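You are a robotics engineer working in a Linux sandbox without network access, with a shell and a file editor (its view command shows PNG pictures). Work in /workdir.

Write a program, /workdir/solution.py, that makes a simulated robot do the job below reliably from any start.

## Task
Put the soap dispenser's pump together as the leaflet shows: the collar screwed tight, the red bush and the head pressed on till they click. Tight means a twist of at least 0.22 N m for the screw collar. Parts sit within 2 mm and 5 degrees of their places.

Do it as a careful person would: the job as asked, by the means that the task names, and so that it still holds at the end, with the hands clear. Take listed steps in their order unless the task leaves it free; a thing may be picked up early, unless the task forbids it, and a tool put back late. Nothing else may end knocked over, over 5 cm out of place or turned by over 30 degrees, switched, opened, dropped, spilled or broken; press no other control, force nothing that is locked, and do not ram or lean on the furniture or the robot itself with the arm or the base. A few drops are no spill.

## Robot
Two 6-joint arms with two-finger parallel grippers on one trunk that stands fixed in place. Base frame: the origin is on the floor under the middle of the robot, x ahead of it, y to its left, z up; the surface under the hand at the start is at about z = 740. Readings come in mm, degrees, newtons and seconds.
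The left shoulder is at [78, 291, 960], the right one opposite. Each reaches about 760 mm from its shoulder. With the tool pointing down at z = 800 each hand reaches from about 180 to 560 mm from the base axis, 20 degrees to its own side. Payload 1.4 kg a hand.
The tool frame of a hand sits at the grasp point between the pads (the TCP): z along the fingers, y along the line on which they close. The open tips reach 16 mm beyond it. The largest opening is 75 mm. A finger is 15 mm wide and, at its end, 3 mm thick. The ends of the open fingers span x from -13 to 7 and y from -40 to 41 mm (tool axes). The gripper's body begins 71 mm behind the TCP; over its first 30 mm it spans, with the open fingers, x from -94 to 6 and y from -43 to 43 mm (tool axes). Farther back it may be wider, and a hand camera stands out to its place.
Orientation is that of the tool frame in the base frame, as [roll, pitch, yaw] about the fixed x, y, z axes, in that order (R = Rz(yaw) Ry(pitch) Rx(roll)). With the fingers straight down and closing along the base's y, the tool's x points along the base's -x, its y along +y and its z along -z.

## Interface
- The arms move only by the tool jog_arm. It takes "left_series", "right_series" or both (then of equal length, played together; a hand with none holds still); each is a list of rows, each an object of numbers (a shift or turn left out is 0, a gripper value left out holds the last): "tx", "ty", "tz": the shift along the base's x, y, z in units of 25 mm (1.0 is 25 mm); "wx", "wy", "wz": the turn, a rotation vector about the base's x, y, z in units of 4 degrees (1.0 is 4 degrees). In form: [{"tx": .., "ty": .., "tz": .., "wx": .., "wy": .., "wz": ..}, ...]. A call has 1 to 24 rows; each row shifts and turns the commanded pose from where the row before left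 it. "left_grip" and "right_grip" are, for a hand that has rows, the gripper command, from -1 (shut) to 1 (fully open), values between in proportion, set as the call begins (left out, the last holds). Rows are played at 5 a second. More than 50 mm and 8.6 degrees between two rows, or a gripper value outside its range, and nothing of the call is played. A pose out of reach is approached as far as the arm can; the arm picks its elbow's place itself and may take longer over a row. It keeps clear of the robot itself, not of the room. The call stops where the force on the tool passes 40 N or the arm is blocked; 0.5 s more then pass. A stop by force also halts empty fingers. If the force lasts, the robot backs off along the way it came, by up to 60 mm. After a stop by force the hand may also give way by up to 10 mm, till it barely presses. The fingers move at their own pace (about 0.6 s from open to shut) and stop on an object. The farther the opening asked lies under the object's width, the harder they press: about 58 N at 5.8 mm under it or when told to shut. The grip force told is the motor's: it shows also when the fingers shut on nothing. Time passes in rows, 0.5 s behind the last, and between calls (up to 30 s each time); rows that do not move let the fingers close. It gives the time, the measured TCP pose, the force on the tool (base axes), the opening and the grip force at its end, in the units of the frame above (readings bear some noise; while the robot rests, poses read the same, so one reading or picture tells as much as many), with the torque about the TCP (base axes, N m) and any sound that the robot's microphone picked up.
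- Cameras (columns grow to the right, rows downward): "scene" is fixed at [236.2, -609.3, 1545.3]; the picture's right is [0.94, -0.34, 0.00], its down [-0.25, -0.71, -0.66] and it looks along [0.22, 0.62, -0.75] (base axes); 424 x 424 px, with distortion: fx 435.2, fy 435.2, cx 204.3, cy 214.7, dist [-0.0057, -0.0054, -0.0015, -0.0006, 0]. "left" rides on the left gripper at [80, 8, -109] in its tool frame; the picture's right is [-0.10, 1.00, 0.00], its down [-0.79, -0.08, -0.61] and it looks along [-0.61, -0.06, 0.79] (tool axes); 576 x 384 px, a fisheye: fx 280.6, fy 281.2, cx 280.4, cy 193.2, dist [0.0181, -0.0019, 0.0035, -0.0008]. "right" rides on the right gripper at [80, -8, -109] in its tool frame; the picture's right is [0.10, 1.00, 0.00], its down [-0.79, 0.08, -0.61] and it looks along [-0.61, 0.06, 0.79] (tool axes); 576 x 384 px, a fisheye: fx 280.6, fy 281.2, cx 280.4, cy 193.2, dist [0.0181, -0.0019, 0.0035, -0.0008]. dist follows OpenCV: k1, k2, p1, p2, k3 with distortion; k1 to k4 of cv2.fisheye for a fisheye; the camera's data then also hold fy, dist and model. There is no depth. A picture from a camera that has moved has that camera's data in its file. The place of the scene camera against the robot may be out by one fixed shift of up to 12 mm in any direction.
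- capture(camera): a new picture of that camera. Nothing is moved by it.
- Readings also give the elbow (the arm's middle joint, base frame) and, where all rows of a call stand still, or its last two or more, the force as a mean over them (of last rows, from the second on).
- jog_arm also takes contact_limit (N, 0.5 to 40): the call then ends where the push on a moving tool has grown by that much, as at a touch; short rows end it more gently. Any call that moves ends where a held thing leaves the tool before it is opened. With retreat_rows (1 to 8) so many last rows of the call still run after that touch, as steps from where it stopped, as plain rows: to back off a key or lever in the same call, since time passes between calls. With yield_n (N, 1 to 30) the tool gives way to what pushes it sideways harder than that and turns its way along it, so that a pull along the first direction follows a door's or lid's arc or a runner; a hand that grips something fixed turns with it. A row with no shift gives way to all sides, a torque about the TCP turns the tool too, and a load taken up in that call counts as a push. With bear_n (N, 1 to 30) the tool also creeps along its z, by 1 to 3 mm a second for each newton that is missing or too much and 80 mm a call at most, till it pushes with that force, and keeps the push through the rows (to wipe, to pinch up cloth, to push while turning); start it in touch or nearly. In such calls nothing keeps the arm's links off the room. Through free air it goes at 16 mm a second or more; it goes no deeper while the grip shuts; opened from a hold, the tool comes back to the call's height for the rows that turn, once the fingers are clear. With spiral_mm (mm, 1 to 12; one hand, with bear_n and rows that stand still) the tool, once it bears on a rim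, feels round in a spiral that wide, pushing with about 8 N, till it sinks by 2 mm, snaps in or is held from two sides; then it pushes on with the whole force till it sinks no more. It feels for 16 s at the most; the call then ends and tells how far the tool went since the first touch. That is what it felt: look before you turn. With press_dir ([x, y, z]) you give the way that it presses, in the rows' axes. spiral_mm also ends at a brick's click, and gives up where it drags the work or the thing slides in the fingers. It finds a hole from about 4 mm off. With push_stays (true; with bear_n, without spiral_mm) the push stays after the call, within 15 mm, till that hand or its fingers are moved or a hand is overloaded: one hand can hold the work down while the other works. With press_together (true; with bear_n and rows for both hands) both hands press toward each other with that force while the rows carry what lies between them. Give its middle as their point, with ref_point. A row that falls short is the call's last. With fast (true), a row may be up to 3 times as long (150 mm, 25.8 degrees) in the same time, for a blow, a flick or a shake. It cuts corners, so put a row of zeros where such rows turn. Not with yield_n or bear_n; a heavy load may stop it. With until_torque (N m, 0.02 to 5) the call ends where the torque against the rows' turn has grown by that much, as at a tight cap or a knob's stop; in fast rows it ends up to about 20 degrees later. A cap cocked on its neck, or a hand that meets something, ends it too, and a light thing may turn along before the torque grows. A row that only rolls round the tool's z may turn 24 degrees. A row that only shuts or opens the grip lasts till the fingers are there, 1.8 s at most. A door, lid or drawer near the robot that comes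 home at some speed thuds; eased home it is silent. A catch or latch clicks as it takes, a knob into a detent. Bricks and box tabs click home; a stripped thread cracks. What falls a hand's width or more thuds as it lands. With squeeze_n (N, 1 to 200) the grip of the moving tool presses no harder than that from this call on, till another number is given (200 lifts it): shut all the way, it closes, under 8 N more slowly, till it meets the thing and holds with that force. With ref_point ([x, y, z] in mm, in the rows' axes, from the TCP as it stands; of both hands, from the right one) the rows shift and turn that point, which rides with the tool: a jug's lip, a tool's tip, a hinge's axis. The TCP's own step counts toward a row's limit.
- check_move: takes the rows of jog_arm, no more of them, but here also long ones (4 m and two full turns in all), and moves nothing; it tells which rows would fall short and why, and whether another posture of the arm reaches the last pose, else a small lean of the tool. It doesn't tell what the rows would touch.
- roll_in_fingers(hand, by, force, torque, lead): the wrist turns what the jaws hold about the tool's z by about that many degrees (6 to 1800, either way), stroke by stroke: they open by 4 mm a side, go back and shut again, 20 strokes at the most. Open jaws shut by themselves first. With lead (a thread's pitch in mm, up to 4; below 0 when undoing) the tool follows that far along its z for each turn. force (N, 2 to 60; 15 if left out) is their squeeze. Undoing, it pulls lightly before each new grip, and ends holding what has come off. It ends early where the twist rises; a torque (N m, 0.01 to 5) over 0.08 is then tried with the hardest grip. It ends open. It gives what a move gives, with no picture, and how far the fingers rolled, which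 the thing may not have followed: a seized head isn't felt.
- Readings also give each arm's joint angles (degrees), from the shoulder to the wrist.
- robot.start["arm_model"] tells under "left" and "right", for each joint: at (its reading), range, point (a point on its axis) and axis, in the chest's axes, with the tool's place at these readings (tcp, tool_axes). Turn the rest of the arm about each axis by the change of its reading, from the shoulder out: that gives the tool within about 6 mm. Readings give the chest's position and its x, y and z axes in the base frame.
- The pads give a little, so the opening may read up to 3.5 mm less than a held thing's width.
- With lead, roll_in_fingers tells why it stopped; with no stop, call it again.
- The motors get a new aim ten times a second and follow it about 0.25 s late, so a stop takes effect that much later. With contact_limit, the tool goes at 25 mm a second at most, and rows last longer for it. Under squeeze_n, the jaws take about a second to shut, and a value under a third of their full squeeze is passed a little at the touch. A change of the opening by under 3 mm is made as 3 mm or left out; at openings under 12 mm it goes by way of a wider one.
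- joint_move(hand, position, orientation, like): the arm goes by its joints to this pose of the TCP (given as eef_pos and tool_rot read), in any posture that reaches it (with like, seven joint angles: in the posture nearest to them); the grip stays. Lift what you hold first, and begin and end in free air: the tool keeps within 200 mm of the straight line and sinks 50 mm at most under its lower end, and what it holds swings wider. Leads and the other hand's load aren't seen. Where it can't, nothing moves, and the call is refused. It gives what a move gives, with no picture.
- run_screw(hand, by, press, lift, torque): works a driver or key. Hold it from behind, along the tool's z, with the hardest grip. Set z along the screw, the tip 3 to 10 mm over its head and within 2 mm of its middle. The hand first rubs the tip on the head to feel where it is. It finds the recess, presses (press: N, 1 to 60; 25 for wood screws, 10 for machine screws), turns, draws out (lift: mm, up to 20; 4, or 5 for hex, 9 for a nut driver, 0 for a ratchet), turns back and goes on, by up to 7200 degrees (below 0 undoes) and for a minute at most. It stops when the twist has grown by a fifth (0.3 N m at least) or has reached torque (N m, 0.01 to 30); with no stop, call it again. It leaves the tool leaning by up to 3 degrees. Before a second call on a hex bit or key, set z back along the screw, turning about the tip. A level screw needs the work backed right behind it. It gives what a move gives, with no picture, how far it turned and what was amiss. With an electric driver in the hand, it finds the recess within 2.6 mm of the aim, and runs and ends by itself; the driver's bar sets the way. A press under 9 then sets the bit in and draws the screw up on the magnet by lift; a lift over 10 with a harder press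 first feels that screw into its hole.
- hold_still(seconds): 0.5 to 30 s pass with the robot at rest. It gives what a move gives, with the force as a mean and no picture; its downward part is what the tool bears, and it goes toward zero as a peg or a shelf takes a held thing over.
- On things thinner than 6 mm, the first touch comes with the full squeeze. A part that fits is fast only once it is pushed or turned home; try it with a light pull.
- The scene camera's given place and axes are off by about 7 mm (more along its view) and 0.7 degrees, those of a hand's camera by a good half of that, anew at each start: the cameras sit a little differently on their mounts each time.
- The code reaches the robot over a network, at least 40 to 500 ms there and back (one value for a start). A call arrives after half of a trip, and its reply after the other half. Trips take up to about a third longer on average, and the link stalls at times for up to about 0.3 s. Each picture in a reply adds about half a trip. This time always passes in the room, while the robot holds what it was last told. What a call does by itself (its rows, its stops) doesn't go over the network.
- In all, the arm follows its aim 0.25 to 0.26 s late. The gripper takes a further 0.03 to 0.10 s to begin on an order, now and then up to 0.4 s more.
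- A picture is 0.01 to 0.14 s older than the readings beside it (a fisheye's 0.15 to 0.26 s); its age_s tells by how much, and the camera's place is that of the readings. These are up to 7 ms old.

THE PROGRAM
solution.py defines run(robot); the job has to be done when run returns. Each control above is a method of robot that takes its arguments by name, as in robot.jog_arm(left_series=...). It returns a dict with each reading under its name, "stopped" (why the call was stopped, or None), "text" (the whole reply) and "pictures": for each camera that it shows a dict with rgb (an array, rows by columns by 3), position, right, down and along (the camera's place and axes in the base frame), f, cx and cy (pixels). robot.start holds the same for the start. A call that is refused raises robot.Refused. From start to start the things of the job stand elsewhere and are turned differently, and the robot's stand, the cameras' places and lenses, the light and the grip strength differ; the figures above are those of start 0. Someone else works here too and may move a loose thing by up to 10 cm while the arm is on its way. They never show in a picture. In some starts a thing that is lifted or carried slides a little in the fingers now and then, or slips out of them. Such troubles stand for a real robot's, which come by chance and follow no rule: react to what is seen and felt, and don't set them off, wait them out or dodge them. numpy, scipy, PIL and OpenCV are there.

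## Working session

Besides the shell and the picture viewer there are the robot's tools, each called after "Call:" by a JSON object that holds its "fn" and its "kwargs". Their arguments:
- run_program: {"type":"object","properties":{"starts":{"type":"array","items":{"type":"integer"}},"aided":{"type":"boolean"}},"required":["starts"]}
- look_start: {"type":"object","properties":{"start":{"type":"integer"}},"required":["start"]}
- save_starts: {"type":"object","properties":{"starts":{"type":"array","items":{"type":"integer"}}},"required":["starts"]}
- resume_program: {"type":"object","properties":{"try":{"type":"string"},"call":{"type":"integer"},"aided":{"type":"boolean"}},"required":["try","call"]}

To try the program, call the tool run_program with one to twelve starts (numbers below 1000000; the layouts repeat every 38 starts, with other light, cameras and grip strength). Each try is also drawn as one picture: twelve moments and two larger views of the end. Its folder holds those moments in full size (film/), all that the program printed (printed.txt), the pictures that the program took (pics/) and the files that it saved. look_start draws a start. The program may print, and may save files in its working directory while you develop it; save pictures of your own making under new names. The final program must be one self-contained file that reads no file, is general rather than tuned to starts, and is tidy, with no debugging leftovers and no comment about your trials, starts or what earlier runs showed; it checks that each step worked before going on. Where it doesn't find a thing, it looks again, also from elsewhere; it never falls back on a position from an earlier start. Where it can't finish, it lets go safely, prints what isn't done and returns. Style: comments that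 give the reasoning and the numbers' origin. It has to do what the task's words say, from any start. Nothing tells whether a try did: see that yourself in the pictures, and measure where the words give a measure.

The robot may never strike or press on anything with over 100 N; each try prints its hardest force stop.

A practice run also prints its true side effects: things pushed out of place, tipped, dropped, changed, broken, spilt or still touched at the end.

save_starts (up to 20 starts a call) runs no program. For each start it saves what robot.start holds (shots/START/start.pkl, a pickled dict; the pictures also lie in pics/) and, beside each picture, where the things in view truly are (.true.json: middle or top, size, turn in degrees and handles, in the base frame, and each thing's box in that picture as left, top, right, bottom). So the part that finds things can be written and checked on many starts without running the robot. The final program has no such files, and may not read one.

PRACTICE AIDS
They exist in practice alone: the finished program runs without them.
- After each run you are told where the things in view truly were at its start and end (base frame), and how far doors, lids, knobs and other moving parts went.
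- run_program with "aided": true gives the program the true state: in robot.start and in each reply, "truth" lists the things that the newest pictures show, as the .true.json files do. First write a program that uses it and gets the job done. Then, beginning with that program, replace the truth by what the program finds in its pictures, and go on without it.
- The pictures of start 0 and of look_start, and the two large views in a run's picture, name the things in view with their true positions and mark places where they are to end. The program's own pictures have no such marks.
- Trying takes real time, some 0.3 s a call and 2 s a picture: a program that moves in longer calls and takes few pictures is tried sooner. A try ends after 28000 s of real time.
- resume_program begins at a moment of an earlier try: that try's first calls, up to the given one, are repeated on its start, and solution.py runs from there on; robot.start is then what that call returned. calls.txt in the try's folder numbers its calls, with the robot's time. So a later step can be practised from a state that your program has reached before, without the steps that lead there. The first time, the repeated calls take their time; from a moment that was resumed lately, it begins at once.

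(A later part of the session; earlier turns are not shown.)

View /workdir/runs/073_start392/film.png

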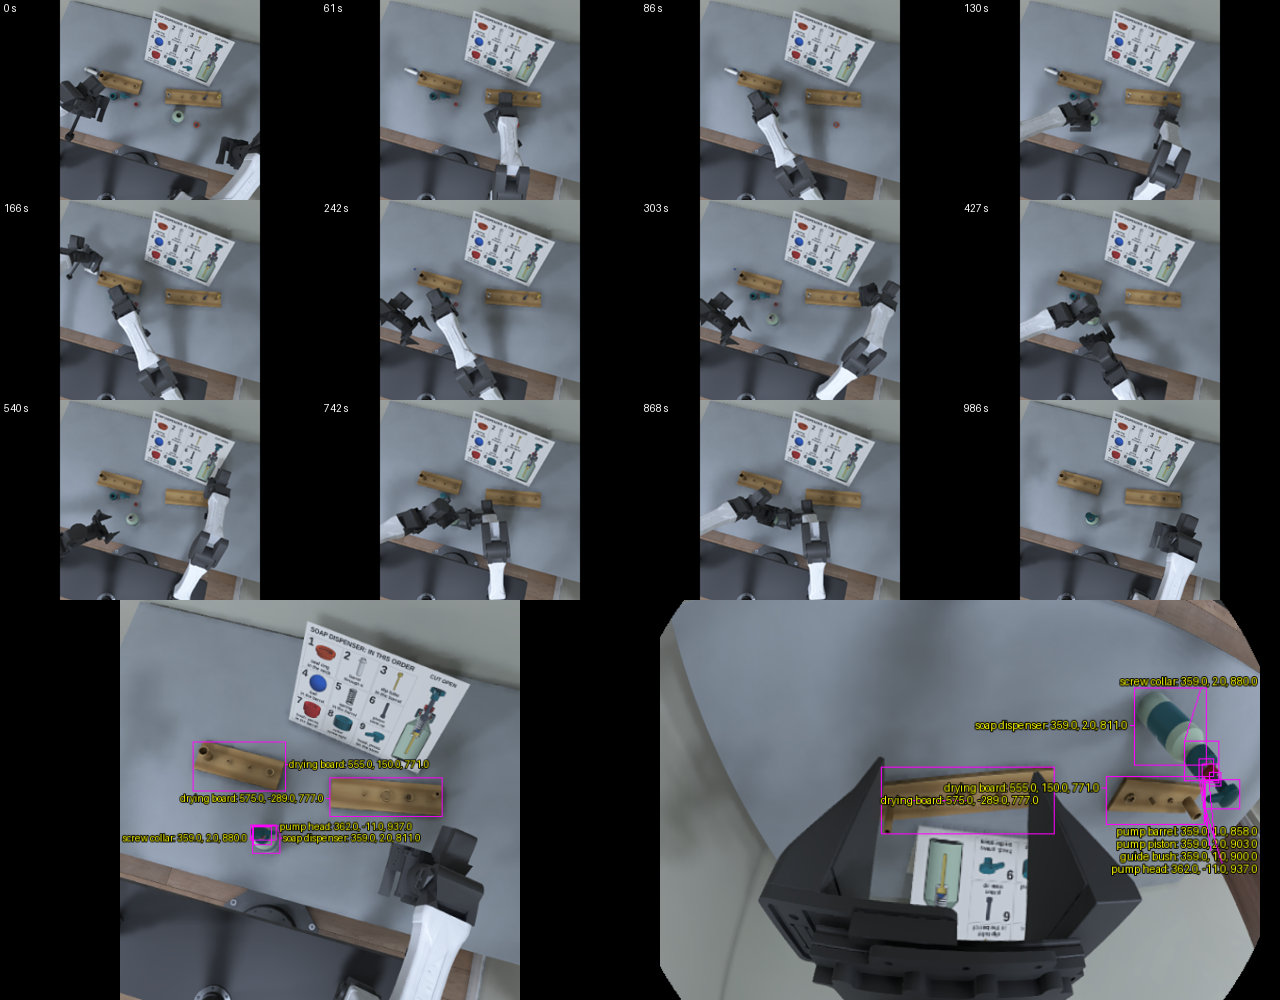

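Call:
{"fn": "run_program", "kwargs": {"starts": [402,403,405,413,415,416,418,419], "aided": false}}

```text
start 402: the program ran to its end; ended at 1088 s after 608 calls; force stops 0; side effects: none; picture: runs/074_start402/film.png
truly, at the start (base frame, mm): soap dispenser middle [568.0, 39.0, 811.0], turned -105.0 degrees; seal ring middle [458.0, -32.0, 752.0], turned 81.0 degrees; pump barrel middle [565.0, 113.0, 780.0], turned 118.0 degrees; dip tube middle [494.0, -313.0, 789.0], turned -72.0 degrees; valve ball middle [529.0, 309.0, 758.0], turned -49.0 degrees; pump spring middle [427.0, 147.0, 758.0], turned -33.0 degrees; pump piston middle [475.0, -252.0, 785.0], turned -72.0 degrees; guide bush middle [590.0, 238.0, 747.0], turned 81.0 degrees; screw collar middle [405.0, -232.0, 758.0], turned -136.0 degrees; pump head middle [581.0, 343.0, 753.0], turned 146.0 degrees; drying board middle [456.0, -191.0, 777.0], turned -72.0 degrees; drying board middle [505.0, 250.0, 771.0], turned -90.0 degrees
truly, at the end (base frame, mm): soap dispenser middle [348.0, 2.0, 811.0], turned -122.0 degrees; pump barrel middle [348.0, 1.0, 858.0], turned 93.0 degrees; pump piston middle [348.0, 1.0, 903.0], turned -26.0 degrees; guide bush middle [348.0, 1.0, 900.0], turned 43.0 degrees; screw collar middle [348.0, 2.0, 880.0], turned -143.0 degrees; pump head middle [360.0, -1.0, 938.0], turned 82.0 degrees; drying board middle [455.0, -191.0, 777.0], turned -72.0 degrees; drying board middle [505.0, 250.0, 771.0], turned -90.0 degrees
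Backing off: the collar is not where it was.
The pump is put together.

start 403: the program ran to its end; ended at 908 s after 577 calls; force stops 0; side effects: none; picture: runs/074_start403/film.png
truly, at the start (base frame, mm): soap dispenser middle [562.0, 5.0, 811.0], turned -46.0 degrees; seal ring middle [289.0, -37.0, 745.0], turned 146.0 degrees; pump barrel middle [534.0, 312.0, 780.0], turned -18.0 degrees; dip tube middle [455.0, -348.0, 789.0], turned -90.0 degrees; valve ball middle [455.0, 213.0, 746.0], turned 54.0 degrees; pump spring middle [540.0, -196.0, 758.0], turned 22.0 degrees; pump piston middle [455.0, -284.0, 785.0], turned -90.0 degrees; guide bush middle [537.0, 93.0, 747.0], turned 165.0 degrees; screw collar middle [551.0, -258.0, 751.0], turned -92.0 degrees; pump head middle [469.0, 143.0, 753.0], turned -100.0 degrees; drying board middle [398.0, 198.0, 771.0], turned -94.0 degrees; drying board middle [455.0, -220.0, 777.0], turned -90.0 degrees
truly, at the end (base frame, mm): soap dispenser middle [371.0, 4.0, 811.0], turned -35.0 degrees; pump barrel middle [372.0, 4.0, 858.0], turned -73.0 degrees; pump piston middle [371.0, 4.0, 903.0], turned -44.0 degrees; guide bush middle [372.0, 4.0, 900.0], turned 134.0 degrees; screw collar middle [371.0, 4.0, 880.0], turned -62.0 degrees; pump head middle [360.0, 10.0, 938.0], turned -117.0 degrees; drying board middle [398.0, 198.0, 771.0], turned -94.0 degrees; drying board middle [454.0, -220.0, 777.0], turned -90.0 degrees
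The pump is put together.

start 405: the program ran to its end; ended at 1137 s after 672 calls; force stops 0; side effects: none; picture: runs/074_start405/film.png
truly, at the start (base frame, mm): soap dispenser middle [365.0, -81.0, 811.0], turned -8.0 degrees; seal ring middle [647.0, -403.0, 745.0], turned -26.0 degrees; pump barrel middle [473.0, 288.0, 780.0], turned 4.0 degrees; dip tube middle [533.0, -350.0, 789.0], turned -76.0 degrees; valve ball middle [526.0, 238.0, 758.0], turned 149.0 degrees; pump spring middle [636.0, 95.0, 758.0], turned -30.0 degrees; pump piston middle [517.0, -288.0, 785.0], turned -76.0 degrees; guide bush middle [544.0, -17.0, 747.0], turned -158.0 degrees; screw collar middle [653.0, 214.0, 751.0], turned -72.0 degrees; pump head middle [646.0, 22.0, 753.0], turned -10.0 degrees; drying board middle [562.0, 177.0, 771.0], turned -91.0 degrees; drying board middle [502.0, -226.0, 777.0], turned -76.0 degrees
truly, at the end (base frame, mm): soap dispenser middle [357.0, -8.0, 811.0], turned -3.0 degrees; pump barrel middle [357.0, -9.0, 858.0], turned -52.0 degrees; pump piston middle [357.0, -9.0, 903.0], turned -37.0 degrees; guide bush middle [357.0, -9.0, 900.0], turned -155.0 degrees; screw collar middle [357.0, -8.0, 880.0], turned -103.0 degrees; pump head middle [344.0, -8.0, 937.0], turned -94.0 degrees; drying board middle [501.0, -226.0, 777.0], turned -76.0 degrees; drying board middle [562.0, 177.0, 771.0], turned -91.0 degrees
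The tube does not sit in its place yet.
Backing off: the bush is not to be seen in the hand.
The pump is put together.

start 413: the program ran to its end; ended at 1177 s after 618 calls; force stops 0; side effects: none; picture: runs/074_start413/film.png
truly, at the start (base frame, mm): soap dispenser middle [545.0, 10.0, 811.0], turned -115.0 degrees; seal ring middle [408.0, -287.0, 751.0], turned 138.0 degrees; pump barrel middle [293.0, 45.0, 780.0], turned -2.0 degrees; dip tube middle [463.0, -348.0, 789.0], turned -91.0 degrees; valve ball middle [381.0, 347.0, 746.0], turned 115.0 degrees; pump spring middle [373.0, -229.0, 758.0], turned -55.0 degrees; pump piston middle [463.0, -284.0, 785.0], turned -91.0 degrees; guide bush middle [445.0, 32.0, 747.0], turned 169.0 degrees; screw collar middle [558.0, -215.0, 751.0], turned -60.0 degrees; pump head middle [547.0, 260.0, 753.0], turned 82.0 degrees; drying board middle [348.0, 178.0, 771.0], turned -87.0 degrees; drying board middle [464.0, -220.0, 777.0], turned -91.0 degrees
truly, at the end (base frame, mm): soap dispenser middle [358.0, -9.0, 811.0], turned -136.0 degrees; pump barrel middle [358.0, -9.0, 858.0], turned -30.0 degrees; pump piston middle [358.0, -9.0, 903.0], turned -60.0 degrees; guide bush middle [358.0, -9.0, 900.0], turned 131.0 degrees; screw collar middle [358.0, -9.0, 880.0], turned -24.0 degrees; pump head middle [365.0, -19.0, 938.0], turned 34.0 degrees; drying board middle [348.0, 178.0, 771.0], turned -87.0 degrees; drying board middle [464.0, -220.0, 777.0], turned -91.0 degrees
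The pump is put together.

start 415: the program ran to its end; ended at 886 s after 558 calls; force stops 0; side effects: none; picture: runs/074_start415/film.png
truly, at the start (base frame, mm): soap dispenser middle [390.0, -4.0, 811.0], turned -179.0 degrees; seal ring middle [516.0, 74.0, 745.0], turned -8.0 degrees; pump barrel middle [465.0, 168.0, 780.0], turned -51.0 degrees; dip tube middle [551.0, -338.0, 789.0], turned -84.0 degrees; valve ball middle [600.0, 252.0, 746.0], turned 98.0 degrees; pump spring middle [607.0, 55.0, 758.0], turned 62.0 degrees; pump piston middle [544.0, -274.0, 785.0], turned -84.0 degrees; guide bush middle [603.0, -10.0, 747.0], turned -16.0 degrees; screw collar middle [430.0, -271.0, 751.0], turned -107.0 degrees; pump head middle [462.0, 414.0, 753.0], turned 100.0 degrees; drying board middle [403.0, 240.0, 771.0], turned -92.0 degrees; drying board middle [538.0, -210.0, 777.0], turned -84.0 degrees
truly, at the end (base frame, mm): soap dispenser middle [383.0, -13.0, 811.0], turned 179.0 degrees; pump barrel middle [382.0, -13.0, 858.0], turned -81.0 degrees; pump piston middle [382.0, -13.0, 903.0], turned -50.0 degrees; guide bush middle [382.0, -13.0, 900.0], turned -2.0 degrees; screw collar middle [383.0, -13.0, 880.0], turned -89.0 degrees; pump head middle [391.0, -22.0, 937.0], turned 46.0 degrees; drying board middle [403.0, 240.0, 771.0], turned -92.0 degrees; drying board middle [538.0, -210.0, 777.0], turned -84.0 degrees
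The tube does not sit in its place yet.
The pump is put together.

start 416: the program ran to its end; ended at 987 s after 610 calls; force stops 0; side effects: none; picture: runs/074_start416/film.png
truly, at the start (base frame, mm): soap dispenser middle [431.0, -108.0, 811.0], turned 3.0 degrees; seal ring middle [466.0, -285.0, 757.0], turned 93.0 degrees; pump barrel middle [432.0, 113.0, 780.0], turned -14.0 degrees; dip tube middle [493.0, -467.0, 789.0], turned -91.0 degrees; pump spring middle [588.0, -127.0, 758.0], turned -92.0 degrees; pump piston middle [494.0, -403.0, 785.0], turned -91.0 degrees; guide bush middle [585.0, -327.0, 747.0], turned -60.0 degrees; screw collar middle [561.0, -489.0, 751.0], turned -52.0 degrees; pump head middle [605.0, 207.0, 753.0], turned 42.0 degrees; drying board middle [505.0, 100.0, 771.0], turned -90.0 degrees; drying board middle [495.0, -339.0, 777.0], turned -91.0 degrees
truly, at the end (base frame, mm): soap dispenser middle [342.0, -2.0, 811.0], turned 19.0 degrees; pump barrel middle [341.0, -2.0, 858.0], turned -42.0 degrees; pump piston middle [341.0, -1.0, 903.0], turned -33.0 degrees; guide bush middle [341.0, -2.0, 900.0], turned -14.0 degrees; screw collar middle [342.0, -2.0, 880.0], turned 15.0 degrees; pump head middle [345.0, -14.0, 937.0], turned 15.0 degrees; drying board middle [494.0, -339.0, 777.0], turned -91.0 degrees; drying board middle [505.0, 100.0, 771.0], turned -90.0 degrees
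The pump is put together.

start 418: the program ran to its end; ended at 845 s after 569 calls; force stops 0; side effects: none; picture: runs/074_start418/film.png
truly, at the start (base frame, mm): soap dispenser middle [618.0, 87.0, 811.0], turned -103.0 degrees; seal ring middle [526.0, -128.0, 745.0], turned 159.0 degrees; pump barrel middle [580.0, 164.0, 780.0], turned 156.0 degrees; dip tube middle [408.0, -378.0, 789.0], turned -97.0 degrees; valve ball middle [420.0, 132.0, 746.0], turned -92.0 degrees; pump spring middle [603.0, 9.0, 758.0], turned -142.0 degrees; pump piston middle [416.0, -314.0, 785.0], turned -97.0 degrees; guide bush middle [486.0, 36.0, 747.0], turned -81.0 degrees; screw collar middle [415.0, -6.0, 751.0], turned 142.0 degrees; pump head middle [595.0, 241.0, 753.0], turned 43.0 degrees; drying board middle [495.0, 200.0, 771.0], turned -92.0 degrees; drying board middle [423.0, -251.0, 777.0], turned -97.0 degrees
truly, at the end (base frame, mm): soap dispenser middle [329.0, 27.0, 811.0], turned -124.0 degrees; pump barrel middle [329.0, 27.0, 858.0], turned 129.0 degrees; pump piston middle [329.0, 27.0, 903.0], turned -57.0 degrees; guide bush middle [329.0, 27.0, 900.0], turned 32.0 degrees; screw collar middle [329.0, 27.0, 880.0], turned 138.0 degrees; pump head middle [332.0, 14.0, 937.0], turned 15.0 degrees; drying board middle [423.0, -251.0, 777.0], turned -97.0 degrees; drying board middle [495.0, 200.0, 771.0], turned -92.0 degrees
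The pump is put together.

start 419: the program ran to its end; ended at 1218 s after 715 calls; force stops 0; side effects: none; picture: runs/074_start419/film.png
truly, at the start (base frame, mm): soap dispenser middle [536.0, -88.0, 811.0], turned 104.0 degrees; seal ring middle [415.0, -260.0, 745.0], turned 90.0 degrees; pump barrel middle [422.0, 190.0, 780.0], turned 82.0 degrees; dip tube middle [565.0, -455.0, 789.0], turned -81.0 degrees; valve ball middle [477.0, 236.0, 758.0], turned -40.0 degrees; pump spring middle [589.0, -171.0, 748.0], turned -79.0 degrees; pump piston middle [555.0, -392.0, 785.0], turned -81.0 degrees; guide bush middle [603.0, 91.0, 750.0], turned 106.0 degrees; screw collar middle [428.0, -159.0, 751.0], turned 37.0 degrees; pump head middle [497.0, 86.0, 765.0], turned -118.0 degrees; drying board middle [544.0, -329.0, 777.0], turned -81.0 degrees
truly, at the end (base frame, mm): soap dispenser middle [351.0, -4.0, 811.0], turned 122.0 degrees; pump barrel middle [351.0, -4.0, 858.0], turned 43.0 degrees; pump piston middle [351.0, -3.0, 903.0], turned -35.0 degrees; guide bush middle [351.0, -4.0, 900.0], turned 63.0 degrees; screw collar middle [351.0, -4.0, 880.0], turned 46.0 degrees; pump head middle [342.0, 6.0, 937.0], turned -135.0 degrees; drying board middle [543.0, -329.0, 777.0], turned -81.0 degrees; drying board middle [532.0, 135.0, 771.0], turned -77.0 degrees
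Backing off: the fingers did not close on the bush.
Backing off: the bush is not where it was.
The pump is put together.
```

```bash
cd /workdir && md5sum solution.py tmp/final_v2.py && python3 -m py_compile solution.py && echo compiled && for d in runs/073_* runs/074_*; do echo "== $d"; grep -iE "slip|drop|fell|lost|not done|isn't done|not seen|missed|not where|didn't|does not|out of reach" "$d/printed.txt" | cut -c1-160; done
```

```text
bb8abf339665b151e78f00ed2ee792c1  solution.py
bb8abf339665b151e78f00ed2ee792c1  tmp/final_v2.py
compiled
== runs/073_start390
== runs/073_start392
Backing off: the tube is not where it was.
Backing off: the tube is not where it was.
The spring does not sit in its place yet.
The bush does not sit in its place yet.
== runs/073_start393
== runs/073_start394
== runs/073_start395
== runs/073_start399
== runs/073_start400
== runs/073_start401
== runs/074_start402
Backing off: the collar is not where it was.
== runs/074_start403
== runs/074_start405
The tube does not sit in its place yet.
== runs/074_start413
== runs/074_start415
The tube does not sit in its place yet.
== runs/074_start416
== runs/074_start418
== runs/074_start419
Backing off: the bush is not where it was.
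```

```bash
cd /workdir && for d in runs/073_* runs/074_*; do echo "== $d"; cut -c1-170 "$d/printed.txt" | head -20; done
```

```text
== runs/073_start390
The pump is put together.
== runs/073_start392
Backing off: the tube is not where it was.
Backing off: the tube is not where it was.
The spring does not sit in its place yet.
The bush does not sit in its place yet.
The pump is put together.
== runs/073_start393
The pump is put together.
== runs/073_start394
The pump is put together.
== runs/073_start395
The pump is put together.
== runs/073_start399
Backing off: a straight move leaves the reach of the arm.
Backing off: a straight move leaves the reach of the arm.
The pump is put together.
== runs/073_start400
The pump is put together.
== runs/073_start401
The pump is put together.
== runs/074_start402
Backing off: the collar is not where it was.
The pump is put together.
== runs/074_start403
The pump is put together.
== runs/074_start405
The tube does not sit in its place yet.
Backing off: the bush is not to be seen in the hand.
The pump is put together.
== runs/074_start413
The pump is put together.
== runs/074_start415
The tube does not sit in its place yet.
The pump is put together.
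== runs/074_start416
The pump is put together.
== runs/074_start418
The pump is put together.
== runs/074_start419
Backing off: the fingers did not close on the bush.
Backing off: the bush is not where it was.
The pump is put together.
```

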